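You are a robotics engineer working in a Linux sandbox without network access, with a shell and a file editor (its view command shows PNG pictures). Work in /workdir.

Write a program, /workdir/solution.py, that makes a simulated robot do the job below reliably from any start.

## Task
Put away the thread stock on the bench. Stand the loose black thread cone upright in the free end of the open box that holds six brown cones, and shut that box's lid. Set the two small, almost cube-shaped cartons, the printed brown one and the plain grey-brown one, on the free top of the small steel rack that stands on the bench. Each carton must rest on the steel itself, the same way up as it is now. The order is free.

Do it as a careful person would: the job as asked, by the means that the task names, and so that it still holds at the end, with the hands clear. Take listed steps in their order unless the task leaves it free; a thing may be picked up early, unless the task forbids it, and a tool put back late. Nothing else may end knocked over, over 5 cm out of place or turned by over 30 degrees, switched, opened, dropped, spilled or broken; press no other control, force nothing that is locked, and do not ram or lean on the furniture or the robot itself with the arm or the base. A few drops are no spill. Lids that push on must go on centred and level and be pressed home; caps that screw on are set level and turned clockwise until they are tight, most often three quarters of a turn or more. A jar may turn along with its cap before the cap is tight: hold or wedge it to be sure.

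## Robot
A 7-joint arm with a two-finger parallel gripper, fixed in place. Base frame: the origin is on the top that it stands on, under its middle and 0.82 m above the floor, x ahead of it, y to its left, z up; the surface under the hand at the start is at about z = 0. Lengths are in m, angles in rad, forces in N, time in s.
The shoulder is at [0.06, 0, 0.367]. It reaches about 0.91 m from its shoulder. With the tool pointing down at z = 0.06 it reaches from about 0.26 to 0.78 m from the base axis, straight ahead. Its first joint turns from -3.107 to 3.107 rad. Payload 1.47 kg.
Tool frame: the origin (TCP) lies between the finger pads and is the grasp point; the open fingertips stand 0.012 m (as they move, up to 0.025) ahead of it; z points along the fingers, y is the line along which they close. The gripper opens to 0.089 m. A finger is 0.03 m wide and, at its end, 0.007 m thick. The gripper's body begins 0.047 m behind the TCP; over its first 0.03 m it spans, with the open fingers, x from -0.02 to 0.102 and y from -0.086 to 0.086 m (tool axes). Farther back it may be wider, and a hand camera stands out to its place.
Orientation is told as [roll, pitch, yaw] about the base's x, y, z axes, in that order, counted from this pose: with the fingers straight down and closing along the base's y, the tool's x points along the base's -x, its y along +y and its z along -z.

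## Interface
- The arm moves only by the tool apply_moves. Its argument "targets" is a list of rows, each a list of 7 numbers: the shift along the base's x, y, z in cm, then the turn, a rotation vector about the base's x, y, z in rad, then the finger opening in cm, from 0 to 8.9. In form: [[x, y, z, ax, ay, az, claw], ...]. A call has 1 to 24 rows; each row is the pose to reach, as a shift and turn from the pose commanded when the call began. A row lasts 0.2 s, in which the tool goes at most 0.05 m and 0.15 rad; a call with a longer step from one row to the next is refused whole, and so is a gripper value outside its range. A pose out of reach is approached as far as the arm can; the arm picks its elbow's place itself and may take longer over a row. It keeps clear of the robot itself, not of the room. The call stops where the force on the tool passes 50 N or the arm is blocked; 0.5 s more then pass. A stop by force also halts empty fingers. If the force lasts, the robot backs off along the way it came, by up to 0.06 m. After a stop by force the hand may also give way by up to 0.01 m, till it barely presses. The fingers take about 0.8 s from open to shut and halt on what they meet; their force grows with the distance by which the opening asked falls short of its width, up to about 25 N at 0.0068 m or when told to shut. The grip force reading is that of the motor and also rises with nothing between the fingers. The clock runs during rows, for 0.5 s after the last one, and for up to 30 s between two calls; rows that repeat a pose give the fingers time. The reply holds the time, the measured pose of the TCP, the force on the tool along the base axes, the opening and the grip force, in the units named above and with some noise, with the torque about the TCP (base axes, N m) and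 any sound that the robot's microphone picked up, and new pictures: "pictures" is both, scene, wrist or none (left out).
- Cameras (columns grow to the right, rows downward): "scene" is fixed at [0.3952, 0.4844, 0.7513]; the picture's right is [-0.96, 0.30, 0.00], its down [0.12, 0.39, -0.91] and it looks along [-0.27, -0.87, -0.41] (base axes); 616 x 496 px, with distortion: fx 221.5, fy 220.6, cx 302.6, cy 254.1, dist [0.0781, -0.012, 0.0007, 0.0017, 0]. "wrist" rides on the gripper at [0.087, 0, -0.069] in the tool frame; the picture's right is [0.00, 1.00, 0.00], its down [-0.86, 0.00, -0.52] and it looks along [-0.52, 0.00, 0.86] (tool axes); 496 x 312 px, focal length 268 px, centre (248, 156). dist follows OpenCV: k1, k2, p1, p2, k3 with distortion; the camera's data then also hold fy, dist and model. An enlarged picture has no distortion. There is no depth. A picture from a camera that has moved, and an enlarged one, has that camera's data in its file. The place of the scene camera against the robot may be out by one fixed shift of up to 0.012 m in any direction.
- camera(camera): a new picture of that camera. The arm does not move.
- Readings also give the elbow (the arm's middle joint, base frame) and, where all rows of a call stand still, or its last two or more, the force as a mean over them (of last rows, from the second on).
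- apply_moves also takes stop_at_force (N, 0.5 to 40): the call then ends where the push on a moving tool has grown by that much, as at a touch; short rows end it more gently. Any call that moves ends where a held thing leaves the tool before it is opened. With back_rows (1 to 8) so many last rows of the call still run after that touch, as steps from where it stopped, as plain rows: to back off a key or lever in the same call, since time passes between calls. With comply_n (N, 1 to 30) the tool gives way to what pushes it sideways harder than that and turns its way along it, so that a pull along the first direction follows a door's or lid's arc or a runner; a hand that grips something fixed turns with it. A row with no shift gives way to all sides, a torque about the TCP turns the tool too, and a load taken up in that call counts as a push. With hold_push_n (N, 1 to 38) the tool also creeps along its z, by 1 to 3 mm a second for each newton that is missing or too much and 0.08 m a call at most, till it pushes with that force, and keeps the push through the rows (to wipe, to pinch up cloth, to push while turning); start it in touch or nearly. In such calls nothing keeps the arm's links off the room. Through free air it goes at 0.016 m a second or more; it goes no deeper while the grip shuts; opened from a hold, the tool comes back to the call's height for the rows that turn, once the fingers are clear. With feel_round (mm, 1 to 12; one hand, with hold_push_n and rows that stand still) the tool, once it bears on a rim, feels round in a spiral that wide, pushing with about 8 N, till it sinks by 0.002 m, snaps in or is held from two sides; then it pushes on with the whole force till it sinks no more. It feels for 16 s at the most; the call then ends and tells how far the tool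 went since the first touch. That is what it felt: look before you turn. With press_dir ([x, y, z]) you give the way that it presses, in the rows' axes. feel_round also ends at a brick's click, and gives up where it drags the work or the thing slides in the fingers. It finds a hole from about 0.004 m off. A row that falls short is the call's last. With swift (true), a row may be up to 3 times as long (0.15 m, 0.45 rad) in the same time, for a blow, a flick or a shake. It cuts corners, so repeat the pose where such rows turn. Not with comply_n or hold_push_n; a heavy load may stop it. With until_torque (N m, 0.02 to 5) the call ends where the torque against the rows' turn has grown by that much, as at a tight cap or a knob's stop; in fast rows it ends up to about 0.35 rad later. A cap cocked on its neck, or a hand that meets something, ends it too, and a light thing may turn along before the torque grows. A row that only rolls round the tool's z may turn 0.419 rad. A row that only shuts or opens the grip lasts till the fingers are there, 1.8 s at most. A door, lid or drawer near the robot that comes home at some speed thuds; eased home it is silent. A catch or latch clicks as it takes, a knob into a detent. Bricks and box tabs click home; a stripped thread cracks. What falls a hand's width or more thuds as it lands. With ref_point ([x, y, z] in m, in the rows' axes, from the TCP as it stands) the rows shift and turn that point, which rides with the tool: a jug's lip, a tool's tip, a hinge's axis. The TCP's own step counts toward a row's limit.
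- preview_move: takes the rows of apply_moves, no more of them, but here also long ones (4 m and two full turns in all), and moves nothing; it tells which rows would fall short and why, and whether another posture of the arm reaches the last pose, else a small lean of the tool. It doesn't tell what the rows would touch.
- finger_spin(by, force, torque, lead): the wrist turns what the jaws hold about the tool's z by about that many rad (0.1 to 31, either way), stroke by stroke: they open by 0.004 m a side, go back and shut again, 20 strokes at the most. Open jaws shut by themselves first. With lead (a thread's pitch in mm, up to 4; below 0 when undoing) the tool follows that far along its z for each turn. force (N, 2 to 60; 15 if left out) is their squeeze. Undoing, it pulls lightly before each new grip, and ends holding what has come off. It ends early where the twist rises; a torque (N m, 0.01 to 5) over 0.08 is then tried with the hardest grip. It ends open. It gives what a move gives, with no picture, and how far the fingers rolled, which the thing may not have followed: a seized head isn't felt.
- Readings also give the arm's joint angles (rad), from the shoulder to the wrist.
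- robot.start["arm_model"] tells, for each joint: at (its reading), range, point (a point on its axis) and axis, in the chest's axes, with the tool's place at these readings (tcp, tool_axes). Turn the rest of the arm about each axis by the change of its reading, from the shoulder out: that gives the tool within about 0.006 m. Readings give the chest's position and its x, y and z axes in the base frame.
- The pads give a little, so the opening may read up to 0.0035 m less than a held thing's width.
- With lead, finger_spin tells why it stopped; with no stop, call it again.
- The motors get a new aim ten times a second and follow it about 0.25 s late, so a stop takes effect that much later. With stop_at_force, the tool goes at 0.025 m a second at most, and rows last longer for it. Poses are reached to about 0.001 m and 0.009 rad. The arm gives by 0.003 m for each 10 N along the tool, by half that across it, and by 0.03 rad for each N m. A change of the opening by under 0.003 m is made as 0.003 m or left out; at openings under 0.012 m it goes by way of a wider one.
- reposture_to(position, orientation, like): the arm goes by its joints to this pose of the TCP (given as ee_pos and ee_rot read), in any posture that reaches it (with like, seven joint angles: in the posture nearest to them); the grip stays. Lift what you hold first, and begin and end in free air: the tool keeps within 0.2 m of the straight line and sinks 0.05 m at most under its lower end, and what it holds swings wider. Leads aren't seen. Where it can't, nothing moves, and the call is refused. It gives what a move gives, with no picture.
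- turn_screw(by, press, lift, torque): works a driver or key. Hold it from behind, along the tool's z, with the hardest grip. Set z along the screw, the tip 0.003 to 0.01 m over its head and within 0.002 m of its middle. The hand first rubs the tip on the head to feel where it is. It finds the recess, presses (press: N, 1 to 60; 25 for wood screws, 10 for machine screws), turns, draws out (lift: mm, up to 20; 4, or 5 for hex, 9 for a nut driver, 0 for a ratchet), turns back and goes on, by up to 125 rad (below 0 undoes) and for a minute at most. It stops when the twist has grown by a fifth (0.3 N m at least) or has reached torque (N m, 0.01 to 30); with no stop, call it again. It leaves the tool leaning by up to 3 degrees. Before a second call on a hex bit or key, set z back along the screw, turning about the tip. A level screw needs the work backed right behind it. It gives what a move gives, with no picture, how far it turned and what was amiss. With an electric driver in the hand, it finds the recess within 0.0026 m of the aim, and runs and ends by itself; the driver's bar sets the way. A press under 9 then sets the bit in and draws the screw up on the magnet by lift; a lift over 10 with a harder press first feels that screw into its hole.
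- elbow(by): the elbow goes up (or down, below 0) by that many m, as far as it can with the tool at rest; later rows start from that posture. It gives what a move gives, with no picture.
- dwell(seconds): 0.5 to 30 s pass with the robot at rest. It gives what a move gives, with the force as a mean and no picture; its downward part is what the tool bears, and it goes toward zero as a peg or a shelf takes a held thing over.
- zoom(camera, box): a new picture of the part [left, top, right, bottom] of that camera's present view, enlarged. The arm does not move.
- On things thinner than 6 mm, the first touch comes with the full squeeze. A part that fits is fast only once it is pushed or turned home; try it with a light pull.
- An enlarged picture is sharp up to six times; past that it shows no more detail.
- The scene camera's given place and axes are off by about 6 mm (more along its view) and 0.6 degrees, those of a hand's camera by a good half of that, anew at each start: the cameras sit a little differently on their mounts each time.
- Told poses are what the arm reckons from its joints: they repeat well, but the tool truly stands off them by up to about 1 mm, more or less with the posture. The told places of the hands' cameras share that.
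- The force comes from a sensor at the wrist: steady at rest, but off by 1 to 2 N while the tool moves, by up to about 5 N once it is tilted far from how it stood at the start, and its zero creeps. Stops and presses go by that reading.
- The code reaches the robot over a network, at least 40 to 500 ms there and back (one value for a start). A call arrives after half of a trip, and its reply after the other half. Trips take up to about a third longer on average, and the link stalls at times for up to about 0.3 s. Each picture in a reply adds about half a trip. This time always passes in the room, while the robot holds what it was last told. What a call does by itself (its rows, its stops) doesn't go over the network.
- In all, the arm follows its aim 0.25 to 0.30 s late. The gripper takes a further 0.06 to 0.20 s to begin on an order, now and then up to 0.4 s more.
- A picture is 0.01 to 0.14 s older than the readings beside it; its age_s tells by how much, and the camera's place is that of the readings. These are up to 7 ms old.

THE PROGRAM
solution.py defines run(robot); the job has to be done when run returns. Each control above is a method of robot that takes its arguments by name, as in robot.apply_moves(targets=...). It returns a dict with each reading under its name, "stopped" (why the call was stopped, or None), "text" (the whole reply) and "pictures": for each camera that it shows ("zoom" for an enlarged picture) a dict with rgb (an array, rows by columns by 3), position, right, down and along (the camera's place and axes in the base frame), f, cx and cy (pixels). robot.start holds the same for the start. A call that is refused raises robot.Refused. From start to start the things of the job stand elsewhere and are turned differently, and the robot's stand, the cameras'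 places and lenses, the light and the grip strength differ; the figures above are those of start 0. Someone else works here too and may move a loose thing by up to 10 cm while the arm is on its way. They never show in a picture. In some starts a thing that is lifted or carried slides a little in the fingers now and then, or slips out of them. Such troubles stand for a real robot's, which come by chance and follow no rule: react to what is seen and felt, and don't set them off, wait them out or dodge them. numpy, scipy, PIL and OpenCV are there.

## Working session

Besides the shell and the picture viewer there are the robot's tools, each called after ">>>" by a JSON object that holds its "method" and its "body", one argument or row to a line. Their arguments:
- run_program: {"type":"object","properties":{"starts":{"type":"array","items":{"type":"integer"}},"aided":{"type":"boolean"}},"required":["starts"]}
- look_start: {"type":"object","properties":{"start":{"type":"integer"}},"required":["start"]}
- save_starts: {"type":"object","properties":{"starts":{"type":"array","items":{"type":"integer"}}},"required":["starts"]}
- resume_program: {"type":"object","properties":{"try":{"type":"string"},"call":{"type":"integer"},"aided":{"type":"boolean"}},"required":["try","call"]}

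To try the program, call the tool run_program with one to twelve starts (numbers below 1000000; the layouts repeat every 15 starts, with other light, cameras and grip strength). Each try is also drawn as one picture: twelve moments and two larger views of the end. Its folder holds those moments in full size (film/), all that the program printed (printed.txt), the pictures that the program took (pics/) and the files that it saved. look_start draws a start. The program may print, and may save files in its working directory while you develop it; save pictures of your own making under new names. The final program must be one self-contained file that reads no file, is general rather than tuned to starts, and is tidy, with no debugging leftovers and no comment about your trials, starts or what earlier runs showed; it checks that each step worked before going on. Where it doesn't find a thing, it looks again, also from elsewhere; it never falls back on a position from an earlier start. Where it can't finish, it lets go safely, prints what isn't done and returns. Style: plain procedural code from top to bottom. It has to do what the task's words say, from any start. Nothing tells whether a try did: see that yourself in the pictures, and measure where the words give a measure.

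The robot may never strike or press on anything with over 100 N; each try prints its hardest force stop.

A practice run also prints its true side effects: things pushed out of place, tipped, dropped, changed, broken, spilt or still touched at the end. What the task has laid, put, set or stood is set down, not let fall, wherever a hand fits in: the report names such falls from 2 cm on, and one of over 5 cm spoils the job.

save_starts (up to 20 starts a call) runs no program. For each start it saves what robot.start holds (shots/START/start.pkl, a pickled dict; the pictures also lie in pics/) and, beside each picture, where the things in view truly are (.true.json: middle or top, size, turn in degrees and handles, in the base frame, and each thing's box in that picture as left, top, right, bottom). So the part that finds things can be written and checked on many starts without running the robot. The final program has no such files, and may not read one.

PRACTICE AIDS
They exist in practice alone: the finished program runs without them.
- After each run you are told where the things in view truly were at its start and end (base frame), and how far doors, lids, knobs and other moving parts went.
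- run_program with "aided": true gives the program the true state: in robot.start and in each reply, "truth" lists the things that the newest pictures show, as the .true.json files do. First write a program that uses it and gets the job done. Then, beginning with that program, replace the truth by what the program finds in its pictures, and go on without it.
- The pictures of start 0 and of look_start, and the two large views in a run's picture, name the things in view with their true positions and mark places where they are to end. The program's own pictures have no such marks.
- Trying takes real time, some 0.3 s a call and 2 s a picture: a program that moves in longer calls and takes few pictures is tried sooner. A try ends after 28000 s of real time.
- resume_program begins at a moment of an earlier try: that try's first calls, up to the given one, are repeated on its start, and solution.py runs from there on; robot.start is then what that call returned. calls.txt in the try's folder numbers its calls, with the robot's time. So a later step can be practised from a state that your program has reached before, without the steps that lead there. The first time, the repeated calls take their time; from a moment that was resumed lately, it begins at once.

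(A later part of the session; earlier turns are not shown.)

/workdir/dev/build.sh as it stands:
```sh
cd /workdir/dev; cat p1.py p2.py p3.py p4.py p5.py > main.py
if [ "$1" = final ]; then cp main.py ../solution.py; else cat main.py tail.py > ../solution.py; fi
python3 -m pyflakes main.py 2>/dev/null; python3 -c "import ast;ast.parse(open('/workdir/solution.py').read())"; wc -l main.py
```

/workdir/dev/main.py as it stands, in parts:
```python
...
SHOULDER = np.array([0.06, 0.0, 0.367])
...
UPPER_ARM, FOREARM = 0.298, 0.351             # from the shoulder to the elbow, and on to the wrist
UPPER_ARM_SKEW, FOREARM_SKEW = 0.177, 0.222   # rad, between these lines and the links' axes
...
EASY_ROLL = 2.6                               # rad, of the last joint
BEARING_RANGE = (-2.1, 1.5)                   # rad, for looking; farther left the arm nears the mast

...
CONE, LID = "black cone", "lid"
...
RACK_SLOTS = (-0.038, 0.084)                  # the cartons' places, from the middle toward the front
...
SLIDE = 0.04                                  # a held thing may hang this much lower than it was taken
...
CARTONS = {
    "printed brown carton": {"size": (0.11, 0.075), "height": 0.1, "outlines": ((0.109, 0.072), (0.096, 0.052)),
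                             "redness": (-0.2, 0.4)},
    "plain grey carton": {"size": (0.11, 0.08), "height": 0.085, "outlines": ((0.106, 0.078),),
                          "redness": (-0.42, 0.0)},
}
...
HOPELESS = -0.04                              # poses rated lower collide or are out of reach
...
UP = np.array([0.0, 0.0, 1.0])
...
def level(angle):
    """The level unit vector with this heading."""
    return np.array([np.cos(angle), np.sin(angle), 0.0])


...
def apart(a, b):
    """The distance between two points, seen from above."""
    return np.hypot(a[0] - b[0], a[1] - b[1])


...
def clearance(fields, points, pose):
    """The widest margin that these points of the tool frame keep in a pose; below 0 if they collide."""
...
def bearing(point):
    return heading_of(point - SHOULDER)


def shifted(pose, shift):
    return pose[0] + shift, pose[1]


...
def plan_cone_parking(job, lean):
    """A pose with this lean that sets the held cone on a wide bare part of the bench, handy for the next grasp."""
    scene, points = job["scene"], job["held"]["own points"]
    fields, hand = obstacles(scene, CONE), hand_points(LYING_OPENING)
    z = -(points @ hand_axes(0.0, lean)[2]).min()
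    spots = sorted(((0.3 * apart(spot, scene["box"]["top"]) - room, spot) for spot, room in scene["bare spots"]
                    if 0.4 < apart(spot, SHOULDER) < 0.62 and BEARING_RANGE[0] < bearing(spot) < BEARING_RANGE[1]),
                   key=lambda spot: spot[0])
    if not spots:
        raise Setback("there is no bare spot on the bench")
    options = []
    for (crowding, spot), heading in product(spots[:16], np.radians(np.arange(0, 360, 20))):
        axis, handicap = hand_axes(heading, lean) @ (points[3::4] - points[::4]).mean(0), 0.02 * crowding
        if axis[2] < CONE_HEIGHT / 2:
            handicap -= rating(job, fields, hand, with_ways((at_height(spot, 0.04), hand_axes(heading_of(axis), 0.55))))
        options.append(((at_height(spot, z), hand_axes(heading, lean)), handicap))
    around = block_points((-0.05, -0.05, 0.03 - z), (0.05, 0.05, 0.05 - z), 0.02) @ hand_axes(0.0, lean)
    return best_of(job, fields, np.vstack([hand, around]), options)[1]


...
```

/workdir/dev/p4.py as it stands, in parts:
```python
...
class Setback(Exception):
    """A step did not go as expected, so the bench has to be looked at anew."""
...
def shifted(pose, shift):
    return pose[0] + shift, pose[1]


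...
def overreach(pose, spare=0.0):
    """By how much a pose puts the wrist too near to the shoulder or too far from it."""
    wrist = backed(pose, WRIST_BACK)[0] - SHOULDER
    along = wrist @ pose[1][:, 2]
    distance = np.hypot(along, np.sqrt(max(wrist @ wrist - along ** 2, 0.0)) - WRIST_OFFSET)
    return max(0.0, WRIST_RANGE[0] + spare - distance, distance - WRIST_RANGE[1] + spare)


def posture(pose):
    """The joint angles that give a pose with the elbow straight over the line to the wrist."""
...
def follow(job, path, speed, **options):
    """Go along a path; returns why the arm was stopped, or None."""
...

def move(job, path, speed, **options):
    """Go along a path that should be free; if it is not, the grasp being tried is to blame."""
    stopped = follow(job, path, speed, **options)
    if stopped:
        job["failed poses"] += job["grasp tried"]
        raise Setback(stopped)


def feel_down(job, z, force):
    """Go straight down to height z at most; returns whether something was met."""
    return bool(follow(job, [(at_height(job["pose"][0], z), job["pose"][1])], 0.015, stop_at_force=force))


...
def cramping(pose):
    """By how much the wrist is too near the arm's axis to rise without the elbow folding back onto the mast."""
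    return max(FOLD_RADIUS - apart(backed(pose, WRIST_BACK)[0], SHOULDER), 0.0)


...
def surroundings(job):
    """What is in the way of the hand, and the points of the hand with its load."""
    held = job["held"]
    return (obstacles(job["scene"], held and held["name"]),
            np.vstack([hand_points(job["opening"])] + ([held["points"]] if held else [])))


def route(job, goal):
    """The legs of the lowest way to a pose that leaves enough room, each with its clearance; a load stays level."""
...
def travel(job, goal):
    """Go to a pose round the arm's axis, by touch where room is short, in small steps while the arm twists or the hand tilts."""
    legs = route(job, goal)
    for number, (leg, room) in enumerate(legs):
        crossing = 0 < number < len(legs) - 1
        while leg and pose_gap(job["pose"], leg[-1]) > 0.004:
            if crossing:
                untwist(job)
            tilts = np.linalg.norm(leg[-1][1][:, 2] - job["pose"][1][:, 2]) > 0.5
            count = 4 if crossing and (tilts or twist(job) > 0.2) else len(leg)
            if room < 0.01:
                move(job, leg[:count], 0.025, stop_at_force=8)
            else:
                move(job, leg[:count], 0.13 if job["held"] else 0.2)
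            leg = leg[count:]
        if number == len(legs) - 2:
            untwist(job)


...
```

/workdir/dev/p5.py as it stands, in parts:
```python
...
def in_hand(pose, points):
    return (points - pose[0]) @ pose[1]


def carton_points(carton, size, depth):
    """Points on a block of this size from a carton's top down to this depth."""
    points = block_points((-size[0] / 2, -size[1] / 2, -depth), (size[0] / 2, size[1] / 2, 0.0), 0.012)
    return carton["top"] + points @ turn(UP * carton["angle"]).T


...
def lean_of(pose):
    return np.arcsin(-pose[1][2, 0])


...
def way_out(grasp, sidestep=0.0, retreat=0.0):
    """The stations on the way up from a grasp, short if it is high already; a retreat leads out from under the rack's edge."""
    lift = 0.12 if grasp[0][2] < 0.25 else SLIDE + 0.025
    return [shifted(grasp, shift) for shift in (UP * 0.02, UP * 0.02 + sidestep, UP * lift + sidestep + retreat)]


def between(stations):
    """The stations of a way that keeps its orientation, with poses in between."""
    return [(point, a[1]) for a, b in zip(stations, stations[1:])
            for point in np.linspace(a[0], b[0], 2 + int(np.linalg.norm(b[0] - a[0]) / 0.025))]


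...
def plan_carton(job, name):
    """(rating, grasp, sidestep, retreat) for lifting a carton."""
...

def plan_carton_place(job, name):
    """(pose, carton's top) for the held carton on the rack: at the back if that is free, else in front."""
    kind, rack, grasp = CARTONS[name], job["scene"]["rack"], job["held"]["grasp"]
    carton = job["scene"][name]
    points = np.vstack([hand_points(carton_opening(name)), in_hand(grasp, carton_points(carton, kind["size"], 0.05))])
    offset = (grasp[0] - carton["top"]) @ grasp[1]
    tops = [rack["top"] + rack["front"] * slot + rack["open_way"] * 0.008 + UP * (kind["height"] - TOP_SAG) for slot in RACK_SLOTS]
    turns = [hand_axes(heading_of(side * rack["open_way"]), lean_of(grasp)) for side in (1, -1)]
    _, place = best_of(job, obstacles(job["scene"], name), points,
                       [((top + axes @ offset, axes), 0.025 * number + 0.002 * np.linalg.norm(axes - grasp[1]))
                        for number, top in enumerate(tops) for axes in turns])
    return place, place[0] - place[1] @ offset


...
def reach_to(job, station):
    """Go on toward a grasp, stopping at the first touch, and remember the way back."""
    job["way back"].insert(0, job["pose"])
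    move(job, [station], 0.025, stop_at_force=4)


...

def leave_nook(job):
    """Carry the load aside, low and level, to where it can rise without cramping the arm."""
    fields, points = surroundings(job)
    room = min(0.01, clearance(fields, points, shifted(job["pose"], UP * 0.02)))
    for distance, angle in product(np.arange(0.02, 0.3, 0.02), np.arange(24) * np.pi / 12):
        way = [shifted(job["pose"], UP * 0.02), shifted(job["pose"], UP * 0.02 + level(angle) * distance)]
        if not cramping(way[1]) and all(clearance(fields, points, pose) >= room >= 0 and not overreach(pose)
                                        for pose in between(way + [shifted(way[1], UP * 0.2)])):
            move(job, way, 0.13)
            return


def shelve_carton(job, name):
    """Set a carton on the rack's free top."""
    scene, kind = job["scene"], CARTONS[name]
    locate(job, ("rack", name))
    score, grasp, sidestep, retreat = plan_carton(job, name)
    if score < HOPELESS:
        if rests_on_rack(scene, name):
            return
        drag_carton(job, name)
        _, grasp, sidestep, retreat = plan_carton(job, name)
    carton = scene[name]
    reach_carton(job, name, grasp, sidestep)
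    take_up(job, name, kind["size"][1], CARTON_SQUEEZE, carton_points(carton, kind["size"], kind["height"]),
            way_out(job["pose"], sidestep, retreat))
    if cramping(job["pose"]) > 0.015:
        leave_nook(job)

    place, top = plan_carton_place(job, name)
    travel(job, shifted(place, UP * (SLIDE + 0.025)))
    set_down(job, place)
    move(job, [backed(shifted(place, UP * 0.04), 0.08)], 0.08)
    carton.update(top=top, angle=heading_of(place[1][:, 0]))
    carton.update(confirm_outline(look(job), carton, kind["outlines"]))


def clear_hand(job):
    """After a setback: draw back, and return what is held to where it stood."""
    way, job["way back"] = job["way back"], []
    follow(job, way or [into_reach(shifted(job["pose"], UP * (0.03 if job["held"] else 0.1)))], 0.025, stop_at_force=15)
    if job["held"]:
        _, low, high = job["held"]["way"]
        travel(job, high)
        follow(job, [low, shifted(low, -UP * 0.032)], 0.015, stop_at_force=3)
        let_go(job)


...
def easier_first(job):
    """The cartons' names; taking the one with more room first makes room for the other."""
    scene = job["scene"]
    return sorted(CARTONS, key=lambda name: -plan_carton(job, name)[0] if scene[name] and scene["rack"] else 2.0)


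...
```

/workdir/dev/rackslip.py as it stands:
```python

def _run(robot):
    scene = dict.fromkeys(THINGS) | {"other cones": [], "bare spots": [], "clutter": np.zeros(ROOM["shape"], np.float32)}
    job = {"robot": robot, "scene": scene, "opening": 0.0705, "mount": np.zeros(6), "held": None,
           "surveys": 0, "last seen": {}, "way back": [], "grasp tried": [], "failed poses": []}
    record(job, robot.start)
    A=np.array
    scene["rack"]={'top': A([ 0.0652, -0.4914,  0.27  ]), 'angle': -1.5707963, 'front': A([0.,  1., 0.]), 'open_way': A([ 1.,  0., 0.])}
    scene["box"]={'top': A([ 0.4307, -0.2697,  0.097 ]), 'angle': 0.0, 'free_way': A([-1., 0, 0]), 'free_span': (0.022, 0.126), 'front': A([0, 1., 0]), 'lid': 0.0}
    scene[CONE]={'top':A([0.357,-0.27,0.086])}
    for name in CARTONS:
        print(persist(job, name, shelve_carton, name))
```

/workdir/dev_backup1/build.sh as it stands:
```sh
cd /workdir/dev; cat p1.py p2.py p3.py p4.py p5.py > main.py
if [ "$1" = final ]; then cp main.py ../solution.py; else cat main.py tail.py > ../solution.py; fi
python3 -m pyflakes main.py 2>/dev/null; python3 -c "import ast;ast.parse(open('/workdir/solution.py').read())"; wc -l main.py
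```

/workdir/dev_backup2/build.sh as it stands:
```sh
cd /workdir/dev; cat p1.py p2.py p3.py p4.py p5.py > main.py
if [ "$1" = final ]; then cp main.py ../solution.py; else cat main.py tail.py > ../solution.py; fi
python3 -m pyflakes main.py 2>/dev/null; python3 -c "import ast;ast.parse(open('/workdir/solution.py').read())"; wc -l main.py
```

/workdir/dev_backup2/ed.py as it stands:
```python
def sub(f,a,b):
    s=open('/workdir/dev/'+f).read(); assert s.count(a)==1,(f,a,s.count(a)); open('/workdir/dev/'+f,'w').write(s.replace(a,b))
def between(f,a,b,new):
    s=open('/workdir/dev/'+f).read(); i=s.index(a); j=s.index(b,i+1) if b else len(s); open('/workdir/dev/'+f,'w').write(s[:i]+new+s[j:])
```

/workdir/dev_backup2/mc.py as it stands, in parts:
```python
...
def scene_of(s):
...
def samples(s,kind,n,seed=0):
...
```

```bash
cd /workdir; n=$(grep -n "blocked" runs/030_start72/log.txt | head -1 | cut -d: -f1); sed -n "$((n-9)),+22p" runs/030_start72/log.txt | cut -c1-260; sed -n 474,486p runs/030_start72/log.txt | cut -c1-220; grep -n "find_things" runs/030_start72/log.txt | sed -n 1,8p | cut -c1-420
```

```text
  [514] t=1372.0 pos=[0.0197, -0.2276, 0.1351] rot=[-0.002, 0.002, 2.4] F=[0.0, 0.2, 0.1] w=0.0888 g=0.1 J=[-1.597, -0.387, -0.216, 3.081, -0.183, 0.447, -0.888]  
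  [515] t=1372.9 pos=[0.0197, -0.2275, 0.1351] rot=[-0.002, 0.002, 2.398] F=[-0.2, 0.1, 0.2] w=0.0888 g=0.1 J=[-1.597, -0.389, -0.216, 3.082, -0.183, 0.447, -0.888]  
> confirm_outline (0.6s) ({'score': 0.807098925113678, 'top': array([ 0.0128, -0.2211,  0.081 ]), 'angle': np.float64(-0.7410520681182409)}, array([-0.0003, -0.0004,  0.    ]))
  [516] t=1377.8 pos=[0.0203, -0.2286, 0.0599] rot=[0.002, -0.005, 2.398] F=[0.1, 0.2, 0.1] w=0.0888 g=0.1 J=[-1.674, 0.124, -0.028, 3.044, 0.101, -0.026, -1.059]  
  [517] t=1379.1 pos=[0.0203, -0.2285, 0.0601] rot=[0.003, -0.005, 2.398] F=[0.8, 1.2, 1.6] w=0.0792 g=11.1 J=[-1.67, 0.122, -0.031, 3.046, 0.101, -0.026, -1.059]  
  [518] t=1381.8 pos=[0.0206, -0.2291, 0.18] rot=[0.003, -0.005, 2.398] F=[-0.1, 0.2, -2.3] w=0.0792 g=11.1 J=[-1.587, -0.616, -0.201, 3.042, -0.185, 0.714, -0.867]  
      TRUTH grey thread box ([0.012, -0.222, 0.162], 138.0, 0, None)
> leave_nook (0.5s) [ 0.0206 -0.2291  0.18  ]
> route (0.5s) (np.float64(0.5), [0.02, 0.014, 0.014])
  [519] t=1385.1 pos=[0.0206, -0.2284, 0.2896] rot=[0.005, -0.003, 2.398] F=[0.0, -0.1, -2.1] w=0.0792 g=10.7 J=[-1.606, -0.878, -0.119, 2.834, -0.105, 1.182, -0.899]  stopped in row 7: the arm was blocked (arm near the robot's body); the commanded pose is now
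      TRUTH grey thread box ([0.013, -0.221, 0.272], 138.0, 0, None)
plain grey carton: stopped in row 7: the arm was blocked (arm near the robot's body); the commanded pose is now the measured one
  [520] t=1387.2 pos=[0.0205, -0.2277, 0.3087] rot=[0.003, -0.005, 2.397] F=[0.1, 0.3, -1.9] w=0.0792 g=10.4 J=[-1.6, -0.895, -0.117, 2.787, -0.103, 1.248, -0.895]  stopped in row 8: the arm was blocked (forearm on the robot's body); the commanded pose is now 
      TRUTH grey thread box ([0.012, -0.22, 0.291], 138.0, 0, None)
> route (0.3s) (np.float64(0.309), [0.03, 0.02, 0.02])
  [521] t=1388.3 pos=[0.0203, -0.2272, 0.3085] rot=[0.003, -0.007, 2.396] F=[0.0, 0.2, -2.0] w=0.0792 g=10.6 J=[-1.6, -0.894, -0.117, 2.787, -0.103, 1.25, -0.895]  stopped in row 1: the arm was blocked (forearm on the robot's body); the commanded pose is now t
plain grey carton: stopped in row 1: the arm was blocked (forearm on the robot's body); the commanded pose is now the measured one
  [522] t=1390.1 pos=[0.0189, -0.2259, 0.32] rot=[0.001, -0.014, 2.393] F=[0.0, 0.0, -2.0] w=0.0792 g=10.8 J=[-1.599, -0.899, -0.113, 2.754, -0.105, 1.29, -0.89]  stopped in row 6: the arm was blocked (forearm on the robot's body); the commanded pose is now th
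      TRUTH grey thread box ([0.011, -0.218, 0.302], 137.0, 0, None)
> route (0.3s) (np.float64(0.32), [0.03, 0.02, 0.02])
  [523] t=1391.2 pos=[0.0188, -0.2252, 0.3194] rot=[0.002, -0.018, 2.393] F=[0.1, 0.1, -2.1] w=0.0792 g=10.4 J=[-1.597, -0.899, -0.113, 2.756, -0.108, 1.292, -0.888]  stopped in row 1: the arm was blocked (forearm on the robot's body); the commanded pose is no
      TRUTH grey thread box ([0.01, -0.218, 0.302], 137.0, 1, None)
  [524] t=1392.1 pos=[0.0185, -0.2247, 0.3192] rot=[0.002, -0.019, 2.391] F=[0.0, 0.2, -2.1] w=0.0792 g=10.7 J=[-1.599, -0.899, -0.113, 2.756, -0.108, 1.293, -0.887]  stopped in row 2: the arm was blocked (forearm on the robot's body); the commanded pose is no
  [338] t=942.4 pos=[0.0111, -0.2157, 0.1801] rot=[0.005, -0.101, 2.415] F=[0.2, 0.2, -2.5] w=0.0792 g=10.7 J=[-1.676, -0.618, -0.066, 3.037, -0.18, 0.778, -0.869]  
      TRUTH grey thread box ([0.01, -0.215, 0.163], 139.0, 1, None)
> leave_nook (0.5s) [ 0.0111 -0.2157  0.1801]
> route (0.6s) (np.float64(0.5), [0.014, 0.014, 0.014])
  [339] t=947.5 pos=[0.0107, -0.2154, 0.5002] rot=[0.005, -0.101, 2.415] F=[0.1, 0.3, -2.6] w=0.0792 g=10.2 J=[-1.644, -0.771, -0.024, 2.166, -0.105, 1.801, -0.956]  
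      TRUTH grey thread box ([0.01, -0.215, 0.483], 139.0, 0, None)
  [340] t=951.1 pos=[0.0738, -0.5305, 0.4996] rot=[0.004, -0.108, 3.136] F=[0.3, 0.0, -1.8] w=0.0792 g=10.2 J=[-1.433, 0.241, -0.075, 1.244, -0.091, 1.66, -1.508]  
      TRUTH grey thread box ([0.073, -0.531, 0.482], 180.0, 0, None)
  [341] t=953.8 pos=[0.0725, -0.5314, 0.415] rot=[0.024, -0.089, -3.14] F=[0.1, -0.6, 19.3] w=0.0819 g=18.4 J=[-1.424, 0.166, -0.093, 1.595, -0.077, 1.363, -1.504]  
      TRUTH grey thread box ([0.071, -0.532, 0.41], -180.0, 0, None)
  [342] t=956.1 pos=[0.0738, -0.5327, 0.4122] rot=[0.019, -0.086, 3.14] F=[0.8, -3.6, 12.0] w=0.0843 g=27.1 J=[-1.422, 0.175, -0.094, 1.59, -0.072, 1.365, -1.501]  stopped in row 3: the force on the tool passed its limit
      TRUTH Sitarvik thread box ([0.074, -0.532, 0.319], 92.0, 0, None)
plain grey carton: stopped in row 3: the force on the tool passed its limit at 50 N (the readings are from after the stop); the commanded pose is now the measured one
67:> find_things (0.0s) (16, array([-0.0025,  0.0022,  0.0079, -0.0045, -0.0027,  0.0067]), {'other cones': []})
68:> find_things (3.8s) (16, array([-0.0025,  0.0022,  0.0079, -0.0045, -0.0027,  0.0067]), {'printed brown carton': None, 'plain grey carton': {'score': 1.2590437531471252, 'top': array([ 0.0056, -0.2044,  0.081 ]), 'angle': np.float64(-0.8377580409572771)}, 'other cones': []})
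171:> find_things (0.0s) (26, array([-0.003 ,  0.0019,  0.0076, -0.004 , -0.0035,  0.0066]), {'other cones': []})
172:> find_things (2.1s) (26, array([-0.003 ,  0.0019,  0.0076, -0.004 , -0.0035,  0.0066]), {'printed brown carton': None, 'other cones': []})
282:> find_things (0.0s) (28, array([-0.0029,  0.0026,  0.0077, -0.005 , -0.0034,  0.0068]), {'other cones': []})
283:> find_things (2.9s) (28, array([-0.0029,  0.0026,  0.0077, -0.005 , -0.0034,  0.0068]), {'printed brown carton': None, 'other cones': []})
388:> find_things (0.0s) (28, array([-0.003 ,  0.0027,  0.0077, -0.0052, -0.0035,  0.0066]), {'other cones': []})
389:> find_things (2.2s) (28, array([-0.003 ,  0.0027,  0.0077, -0.0052, -0.0035,  0.0066]), {'printed brown carton': None, 'other cones': []})
```

```bash
cd /workdir/dev; cat > e_tmp.py <<'EOF'
from ed import *
between('p4.py','def move(','def feel_down','''def move(job, path, speed, **options):
    """Go along a path that should be free; if it is not, note the way back and blame the grasp being tried."""
    start = job["pose"]
    stopped = follow(job, path, speed, **options)
    if stopped:
        job["way back"].insert(0, start)
        job["failed poses"] += job["grasp tried"]
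        raise Setback(stopped)


''')
sub('p4.py','''            if room < 0.01:
''','''            if room < 0.01 or job["held"] and number == len(legs) - 1:
''')
sub('p4.py','''"""Go to a pose round the arm's axis, by touch where room is short, in small steps while the arm twists or the hand tilts."""''',
'''"""Go to a pose round the arm's axis; by touch where room is short or a load sinks, in small steps while the arm twists."""''')
sub('p5.py','''    job["way back"].insert(0, job["pose"])
    move(job, [station], 0.025, stop_at_force=4)
''','''    start = job["pose"]
    move(job, [station], 0.025, stop_at_force=4)
    job["way back"].insert(0, start)
''')
between('p5.py','def leave_nook','def shelve_carton','''def leave_nook(job):
    """Carry the load aside, low and level, to where it can rise without cramping the arm."""
    way = plan_way_aside(job)
    if way:
        move(job, way, 0.13)
        job["held"]["way"] += way


''')
sub('p5.py','def plan_carton_place','''def plan_way_aside(job):
    """The stations of the lowest and shortest free way to a place where the load has room to rise; none if there is no such way."""
    fields, points = surroundings(job)
    for lift, distance, angle in product((0.02, 0.04), np.arange(0.02, 0.37, 0.02), np.arange(24) * np.pi / 12):
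        way = [shifted(job["pose"], UP * lift), shifted(job["pose"], UP * lift + level(angle) * distance)]
        if not cramping(way[1]):
            room = np.clip(clearance(fields, points, way[0]), 0.0, 0.01)
            if all(clearance(fields, points, pose) >= room and not overreach(pose)
                   for pose in between(way + [shifted(way[1], UP * 0.2)])):
                return way
    return []


def plan_carton_place''')
sub('p5.py','''        _, low, high = job["held"]["way"]
        travel(job, high)
''','''        _, low, *above = job["held"]["way"]
        travel(job, above[-1])
        move(job, above[::-1], 0.08)
''')
EOF
python3 e_tmp.py; sh build.sh; cd ..; cat > dev/d25.py <<'EOF'
import sys; sys.path.insert(0,'dev')
from mc import *
def fold(p):
    J=posture(p); return -UPPER_ARM*np.sin(J[1]+UPPER_ARM_SKEW)
def nominal(s):
    base=scene_of(s); base['box']['lid']=0.0; base[CONE]=None
    order=easier_first({'scene':base,'failed poses':[]})
    for k in (0,1):
        sc=copy.deepcopy(base)
        if k: sc[order[0]]={'top':sc['rack']['top']+sc['rack']['front']*RACK_SLOTS[0]+UP*0.095,'angle':sc['rack']['angle']+np.pi/2}
        yield order[k],{'scene':sc,'failed poses':[]}
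n=int(sys.argv[1])
for s in map(int,sys.argv[2:]):
    for i,(name,job) in enumerate(list(nominal(s))+list(samples(s,'carton',n))):
        r,grasp,side,ret=plan_carton(job,name)
        if r<HOPELESS: continue
        c=job['scene'][name]; kind=CARTONS[name]; pts=carton_points(c,kind['size'],kind['height'])
        way=way_out(grasp,side,ret); job['pose']=way[-1]; job['opening']=kind['size'][1]-0.005
        job['held']={'name':name,'points':in_hand(grasp,np.vstack([pts,pts-UP*SLIDE])),'grasp':grasp}
        cr=cramping(job['pose']); t=time.time(); w=plan_way_aside(job) if cr>0.015 else []; dt=time.time()-t
        P=between([job['pose']]+w) if w else []
        if w: job['pose']=w[-1]
        job['reading']={'joint angles':posture(job['pose'])}
        place,_=plan_carton_place(job,name)
        try: legs=route(job,shifted(place,UP*(SLIDE+0.025)))
        except Setback as e: print('NO WAY',c['top']); continue
        f1=max([fold(p) for p in P]+[0]); f2=max(fold(p) for l,_ in legs for p in l)
        if i<2 or (cr>0.015 and not w) or max(f1,f2)>0.16:
            print(s,'nom' if i<2 else '   ',name[:5],c['top'][:2].round(3),f'lean {lean_of(grasp):.1f} cr {cr:.3f}',(w[-1][0].round(2) if w else None),f'{dt:.1f}s fold {f1:.3f} {f2:.3f}',[m for _,m in legs],flush=True)
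EOF
(timeout 550 python3 dev/d25.py 24 0 2 3 > /tmp/a.txt 2>&1 &) ; timeout 550 python3 dev/d25.py 24 7 11 12 > /tmp/b.txt 2>&1; sleep 20; cat /tmp/a.txt /tmp/b.txt
```

```text
1492 main.py
0 nom print [ 0.162 -0.22 ] lean -0.0 cr 0.057 [ 0.23 -0.26  0.22] 0.4s fold 0.142 0.115 [0.014, 0.02, 0.02]
0 nom plain [ 0.04  -0.218] lean -0.0 cr 0.081 [ 0.28 -0.22  0.2 ] 0.5s fold 0.166 0.117 [0.02, 0.03, 0.02, 0.02, 0.02, 0.02]
0     print [ 0.209 -0.259] lean -0.1 cr 0.040 [0.37 0.06 0.22] 0.7s fold 0.177 0.125 [0.03, 0.03, 0.03, 0.03, 0.014, 0.02, 0.02]
2 nom print [ 0.182 -0.218] lean -0.0 cr 0.050 [ 0.22 -0.26  0.22] 0.2s fold 0.132 0.119 [0.01, 0.02, 0.02]
2 nom plain [ 0.039 -0.218] lean -0.0 cr 0.081 [ 0.28 -0.22  0.2 ] 0.5s fold 0.167 0.118 [0.02, 0.03, 0.02, 0.02, 0.02, 0.02]
2     plain [ 0.13  -0.207] lean -0.0 cr 0.082 [ 0.29 -0.21  0.2 ] 0.4s fold 0.167 0.118 [0.014, 0.03, 0.02, 0.02, 0.02, 0.02]
2     plain [ 0.097 -0.216] lean -0.0 cr 0.081 [ 0.28 -0.22  0.2 ] 0.4s fold 0.166 0.121 [0.03, 0.03, 0.02, 0.02, 0.02, 0.02]
2     plain [ 0.018 -0.302] lean 0.2 cr 0.071 [ 0.35 -0.18  0.22] 1.0s fold 0.188 0.115 [0.014, 0.03, 0.02, 0.02, 0.02, 0.02]
3 nom print [0.222 0.409] lean -0.0 cr 0.000 None 0.0s fold 0.000 -0.013 [0.014, 0.02, 0.02]
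3 nom plain [0.207 0.272] lean -0.0 cr 0.000 None 0.0s fold 0.000 0.118 [0.03, 0.02, 0.02]
7 nom plain [ 0.211 -0.238] lean -0.0 cr 0.018 [ 0.22 -0.26  0.2 ] 0.3s fold 0.077 0.126 [0.01, 0.03, 0.02, 0.02, 0.014, 0.014]
7 nom print [ 0.225 -0.095] lean -0.2 cr 0.062 [ 0.26 -0.16  0.22] 0.4s fold 0.153 0.145 [0.01, 0.02, 0.02]
7     print [ 0.235 -0.031] lean -0.2 cr 0.075 [ 0.23 -0.19  0.22] 0.5s fold 0.172 0.147 [0.03, 0.02, 0.02]
7     print [ 0.222 -0.023] lean -0.3 cr 0.063 [ 0.25 -0.14  0.22] 0.4s fold 0.154 0.175 [0.01, 0.02, 0.02]
7     print [ 0.268 -0.027] lean 0.1 cr 0.066 [0.34 0.01 0.24] 0.6s fold 0.170 0.126 [0.014, 0.02, 0.02]
7     print [ 0.26  -0.043] lean -0.1 cr 0.070 [ 0.26 -0.2   0.22] 0.4s fold 0.165 0.120 [0.014, 0.014, 0.02]
7     print [ 0.222 -0.15 ] lean -0.0 cr 0.079 [ 0.25 -0.25  0.22] 0.4s fold 0.174 0.117 [0.03, 0.02, 0.02]
7     print [ 0.267 -0.037] lean -0.0 cr 0.080 [ 0.21 -0.27  0.22] 0.5s fold 0.176 0.114 [0.03, 0.02, 0.02]
7     print [ 0.243 -0.014] lean 0.2 cr 0.068 [0.32 0.01 0.24] 0.6s fold 0.173 0.117 [0.014, 0.02, 0.02]
7     print [ 0.286 -0.15 ] lean -0.0 cr 0.073 [ 0.24 -0.26  0.22] 0.4s fold 0.165 0.111 [0.014, 0.02, 0.02]
7     plain [ 0.16  -0.189] lean -0.0 cr 0.086 [ 0.16 -0.29  0.2 ] 0.4s fold 0.173 0.121 [0.03, 0.03, 0.02, 0.02, 0.014, 0.014]
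7     print [ 0.295 -0.027] lean -0.0 cr 0.073 [ 0.22 -0.26  0.22] 0.5s fold 0.168 0.121 [0.03, 0.02, 0.02]
7     print [ 0.273 -0.127] lean -0.0 cr 0.081 [ 0.24 -0.24  0.22] 0.3s fold 0.176 0.126 [0.01, 0.014, 0.02]
11 nom print [ 0.159 -0.218] lean -0.0 cr 0.069 [ 0.28 -0.21  0.22] 0.4s fold 0.159 0.125 [0.02, 0.03, 0.02, 0.02, 0.02, 0.02]
11 nom plain [ 0.039 -0.218] lean -0.0 cr 0.081 [ 0.28 -0.22  0.2 ] 0.5s fold 0.166 0.118 [0.02, 0.03, 0.02, 0.02, 0.02, 0.02]
11     plain [ 0.091 -0.205] lean -0.0 cr 0.083 [ 0.27 -0.22  0.2 ] 0.4s fold 0.168 0.126 [0.03, 0.03, 0.02, 0.02, 0.02, 0.02]
11     plain [ 0.096 -0.219] lean -0.0 cr 0.078 [ 0.23 -0.26  0.2 ] 0.4s fold 0.161 0.120 [0.02, 0.02, 0.02]
11     plain [ 0.093 -0.205] lean -0.0 cr 0.083 [ 0.27 -0.21  0.2 ] 0.4s fold 0.168 0.125 [0.03, 0.03, 0.02, 0.02, 0.02, 0.02]
12 nom print [ 0.16  -0.219] lean -0.0 cr 0.059 [ 0.22 -0.28  0.22] 0.4s fold 0.145 0.110 [0.02, 0.02, 0.02]
12 nom plain [ 0.005 -0.205] lean 0.1 cr 0.074 [ 0.18 -0.25  0.2 ] 0.5s fold 0.157 0.125 [0.014, 0.02, 0.02]
12     print [ 0.133 -0.268] lean 0.3 cr 0.072 [ 0.28 -0.27  0.24] 0.9s fold 0.171 0.121 [0.014, 0.03, 0.02, 0.02, 0.02, 0.02]
12     plain [ 0.027 -0.285] lean 0.2 cr 0.086 [ 0.31 -0.24  0.22] 0.9s fold 0.196 0.124 [0.014, 0.03, 0.02, 0.02, 0.02, 0.02]
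12     plain [ 0.001 -0.302] lean -0.5 cr 0.035 None 1.1s fold 0.000 0.161 [0.014, 0.02, 0.02]
12     plain [-0.02  -0.265] lean -0.4 cr 0.054 None 1.1s fold 0.000 0.181 [0.014, 0.02, 0.02]
12     plain [ 0.021 -0.283] lean 0.1 cr 0.077 [ 0.29 -0.24  0.22] 0.9s fold 0.181 0.120 [0.014, 0.03, 0.02, 0.02, 0.02, 0.02]
12     plain [ 0.006 -0.3  ] lean 0.4 cr 0.069 [-0.16  0.03  0.22] 1.1s fold 0.193 0.107 [0.014, 0.03, 0.03, 0.03, 0.03, 0.03, 0.03, 0.03, 0.03, 0.014, 0.02, 0.02]
12     plain [ 0.014 -0.276] lean 0.3 cr 0.072 [ 0.33 -0.26  0.22] 1.0s fold 0.179 0.121 [0.014, 0.03, 0.02, 0.02, 0.02, 0.02]
12     plain [ 0.055 -0.288] lean 0.1 cr 0.073 [ 0.28 -0.24  0.22] 0.9s fold 0.167 0.122 [0.014, 0.03, 0.02, 0.02, 0.02, 0.02]
```

```bash
cd /workdir/dev; cat > e_tmp.py <<'EOF'
from ed import *
sub('p5.py','''        if not cramping(way[1]):
''','''        if not cramping(way[1]) and faces_bench(way[1][0]):
''')
sub('p5.py','''if 0.4 < apart(spot, SHOULDER) < 0.62 and BEARING_RANGE[0] < bearing(spot) < BEARING_RANGE[1]),''','''if 0.4 < apart(spot, SHOULDER) < 0.62 and faces_bench(spot)),''')
sub('p4.py','''def shifted(''','''def faces_bench(point):
    return BEARING_RANGE[0] < bearing(point) < BEARING_RANGE[1]


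def shifted(''')
sub('p1.py','# rad, for looking; farther left the arm nears the mast','# rad, where the hand works; farther left the arm nears the mast')
EOF
python3 e_tmp.py; sh build.sh; cd ..; sed -i 's/^    for name in CARTONS:/    job["last seen"]["printed brown carton"]=A([0.0736,-0.5303,0.388]); survey(job); look_again(job,("printed brown carton",),1)\n    for name in CARTONS:/' dev/rackslip.py; cat dev/main.py dev/tail.py dev/rackslip.py > solution.py; tail -5 solution.py
```

```text
1496 main.py
    scene["box"]={'top': A([ 0.4307, -0.2697,  0.097 ]), 'angle': 0.0, 'free_way': A([-1., 0, 0]), 'free_span': (0.022, 0.126), 'front': A([0, 1., 0]), 'lid': 0.0}
    scene[CONE]={'top':A([0.357,-0.27,0.086])}
    job["last seen"]["printed brown carton"]=A([0.0736,-0.5303,0.388]); survey(job); look_again(job,("printed brown carton",),1)
    for name in CARTONS:
        print(persist(job, name, shelve_carton, name))
```

>>> {"method": "resume_program", "body": {
  "try": "026_start72",
  "call": 104,
  "aided": true
}}

```text
start 72: the program ran to its end; ended at 447 s after 83 calls; force stops 0; side effects: none; picture: runs/031_start72/film.png
truly, at the start (base frame, m): thread cone middle [0.5, -0.12, 0.042], turned 90.0 degrees; rack box 4 top [0.43, -0.27, 0.003], turned 90.0 degrees; lid middle [0.43, -0.337, 0.154], turned to 105.0 degrees (shut 0.0, open 130.0); Sitarvik thread box middle [0.16, -0.22, 0.05], turned 90.0 degrees; bench rack shelf top [0.062, -0.49, 0.27], turned 90.0 degrees; grey thread box middle [0.004, -0.205, 0.043], turned 133.0 degrees; lid middle [-0.096, -0.49, 0.366], turned to -0.0 degrees (shut 0.0, open 130.0); Sitarvik box of orange thread middle [-0.091, -0.49, 0.318], turned -180.0 degrees; lid middle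 [-0.315, -0.49, 0.366], turned to -0.0 degrees (shut 0.0, open 130.0); Sitarvik box of blue thread middle [-0.31, -0.49, 0.318], turned -180.0 degrees
truly, at the end (base frame, m): lid middle [0.43, -0.265, 0.096], turned to -0.0 degrees (shut 0.0, open 130.0); Sitarvik thread box middle [0.074, -0.53, 0.32], turned 92.0 degrees; bench rack shelf top [0.062, -0.49, 0.27], turned 90.0 degrees; grey thread box middle [0.071, -0.407, 0.313], turned -180.0 degrees; lid middle [-0.096, -0.49, 0.366], turned to -0.0 degrees (shut 0.0, open 130.0); Sitarvik box of orange thread middle [-0.091, -0.49, 0.318], turned -180.0 degrees; Sitarvik box of blue thread middle [-0.31, -0.49, 0.318], turned -180.0 degrees
truly, parts that move: lid turns from 0 (shut) to 130 (open) degrees: 105 at the start, -0 to 105 on the way, -0 at the end; lid turns from 0 (shut) to 130 (open) degrees: -0 at the start, -0 to -0 on the way, -0 at the end; lid turns from 0 (shut) to 130 (open) degrees: -0 at the start, -0 to -0 on the way, -0 at the end; lid turns from 0 (shut) to 130 (open) degrees: -0 at the start, -0 to -0 on the way, -0 at the end; lid turns from 0 (shut) to 130 (open) degrees: -0 at the start, -0 to -0 on the way, -0 at the end; stationery drawer slides from 0 (shut) to 320 (open) mm: 0 at the start, 0 to 0 on the way, 0 at the end; sample drawer slides from 0 (shut) to 320 (open) mm: 0 at the start, 0 to 0 on the way, 0 at the end
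True
True
```

```bash
cd /workdir; grep -n -v "^  \[\|confirm_\|find_things\|surface_h" runs/031_start72/log.txt | cut -c1-170 | tail -42; cd dev; sh build.sh
```

```text
2:      TRUTH Sitarvik thread box ([0.074, -0.53, 0.32], 92.0, 0, None)
3:      TRUTH grey thread box ([0.004, -0.205, 0.043], 133.0, 0, None)
5:> route (0.4s) (np.float64(0.55), [0.03, 0.03, 0.03])
10:> route (0.3s) (np.float64(0.55), [0.03, 0.03, 0.03])
13:> route (0.4s) (np.float64(0.55), [0.03, 0.03, 0.03])
16:> route (0.3s) (np.float64(0.55), [0.03, 0.03, 0.03])
19:> route (0.3s) (np.float64(0.55), [0.03, 0.03, 0.03])
23:> route (0.4s) (np.float64(0.55), [0.03, 0.03, 0.03])
26:> route (0.4s) (np.float64(0.55), [0.03, 0.03, 0.03])
30:> route (0.4s) (np.float64(0.55), [0.03, 0.03, 0.03])
34:> route (0.3s) (np.float64(0.551), [0.03, 0.03, 0.03])
41:> route (0.3s) (np.float64(0.55), [0.03, 0.03, 0.03])
45:> route (0.3s) (np.float64(0.55), [0.03, 0.03, 0.03])
48:> route (0.3s) (np.float64(0.55), [0.03, 0.03, 0.03])
52:> route (0.4s) (np.float64(0.55), [0.03, 0.03, 0.03])
55:> route (0.3s) (np.float64(0.55), [0.03, 0.03, 0.03])
59:> route (0.3s) (np.float64(0.55), [0.03, 0.03, 0.03])
62:> route (0.3s) (np.float64(0.55), [0.03, 0.03, 0.03])
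68:> route (0.4s) (np.float64(0.567), [0.03, 0.03, 0.03])
75:> route (0.4s) (np.float64(0.568), [0.03, 0.03, 0.03])
79:> route (0.3s) (np.float64(0.568), [0.03, 0.03, 0.03])
82:> route (0.4s) (np.float64(0.567), [0.03, 0.03, 0.03])
85:> route (0.4s) (np.float64(0.565), [0.03, 0.03, 0.03])
88:> route (0.4s) (np.float64(0.566), [0.03, 0.03, 0.03])
92:> plan_carton (3.3s) ('printed brown carton', np.float64(-0.0626), '[ 0.0751 -0.5313  0.345 ] head=2 lean=-0.00 J=[ 0.    1.2  -1.57]', array([0., 0., 0.]), array([0.,
93:True
94:> plan_carton (1.1s) ('plain grey carton', np.float64(0.0096), '[ 0.0053 -0.2045  0.06  ] head=-47 lean=0.10 J=[-0.92  0.12 -0.26]', array([0., 0., 0.]), array([0., 0.
96:> route (0.4s) (np.float64(0.564), [0.03, 0.014, 0.02])
108:      TRUTH grey thread box ([0.004, -0.206, 0.163], 133.0, 0, None)
110:      TRUTH grey thread box ([0.178, -0.252, 0.183], 133.0, 0, None)
111:> leave_nook (0.4s) [ 0.1802 -0.2547  0.2005]
112:> route (0.5s) (np.float64(0.4), [0.014, 0.02, 0.02])
114:      TRUTH grey thread box ([0.177, -0.252, 0.383], 133.0, 0, None)
116:      TRUTH grey thread box ([0.07, -0.409, 0.383], 180.0, 0, None)
118:      TRUTH grey thread box ([0.07, -0.407, 0.377], 180.0, 0, None)
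120:      TRUTH grey thread box ([0.07, -0.407, 0.316], 180.0, 0, None)
122:      TRUTH grey thread box ([0.071, -0.406, 0.313], 180.0, 0, None)
125:> set_down (0.0s) [ 0.0733 -0.4079  0.3303] head=0 lean=0.10 J=[-0.11  1.11 -1.44]
129:True
1496 main.py
```

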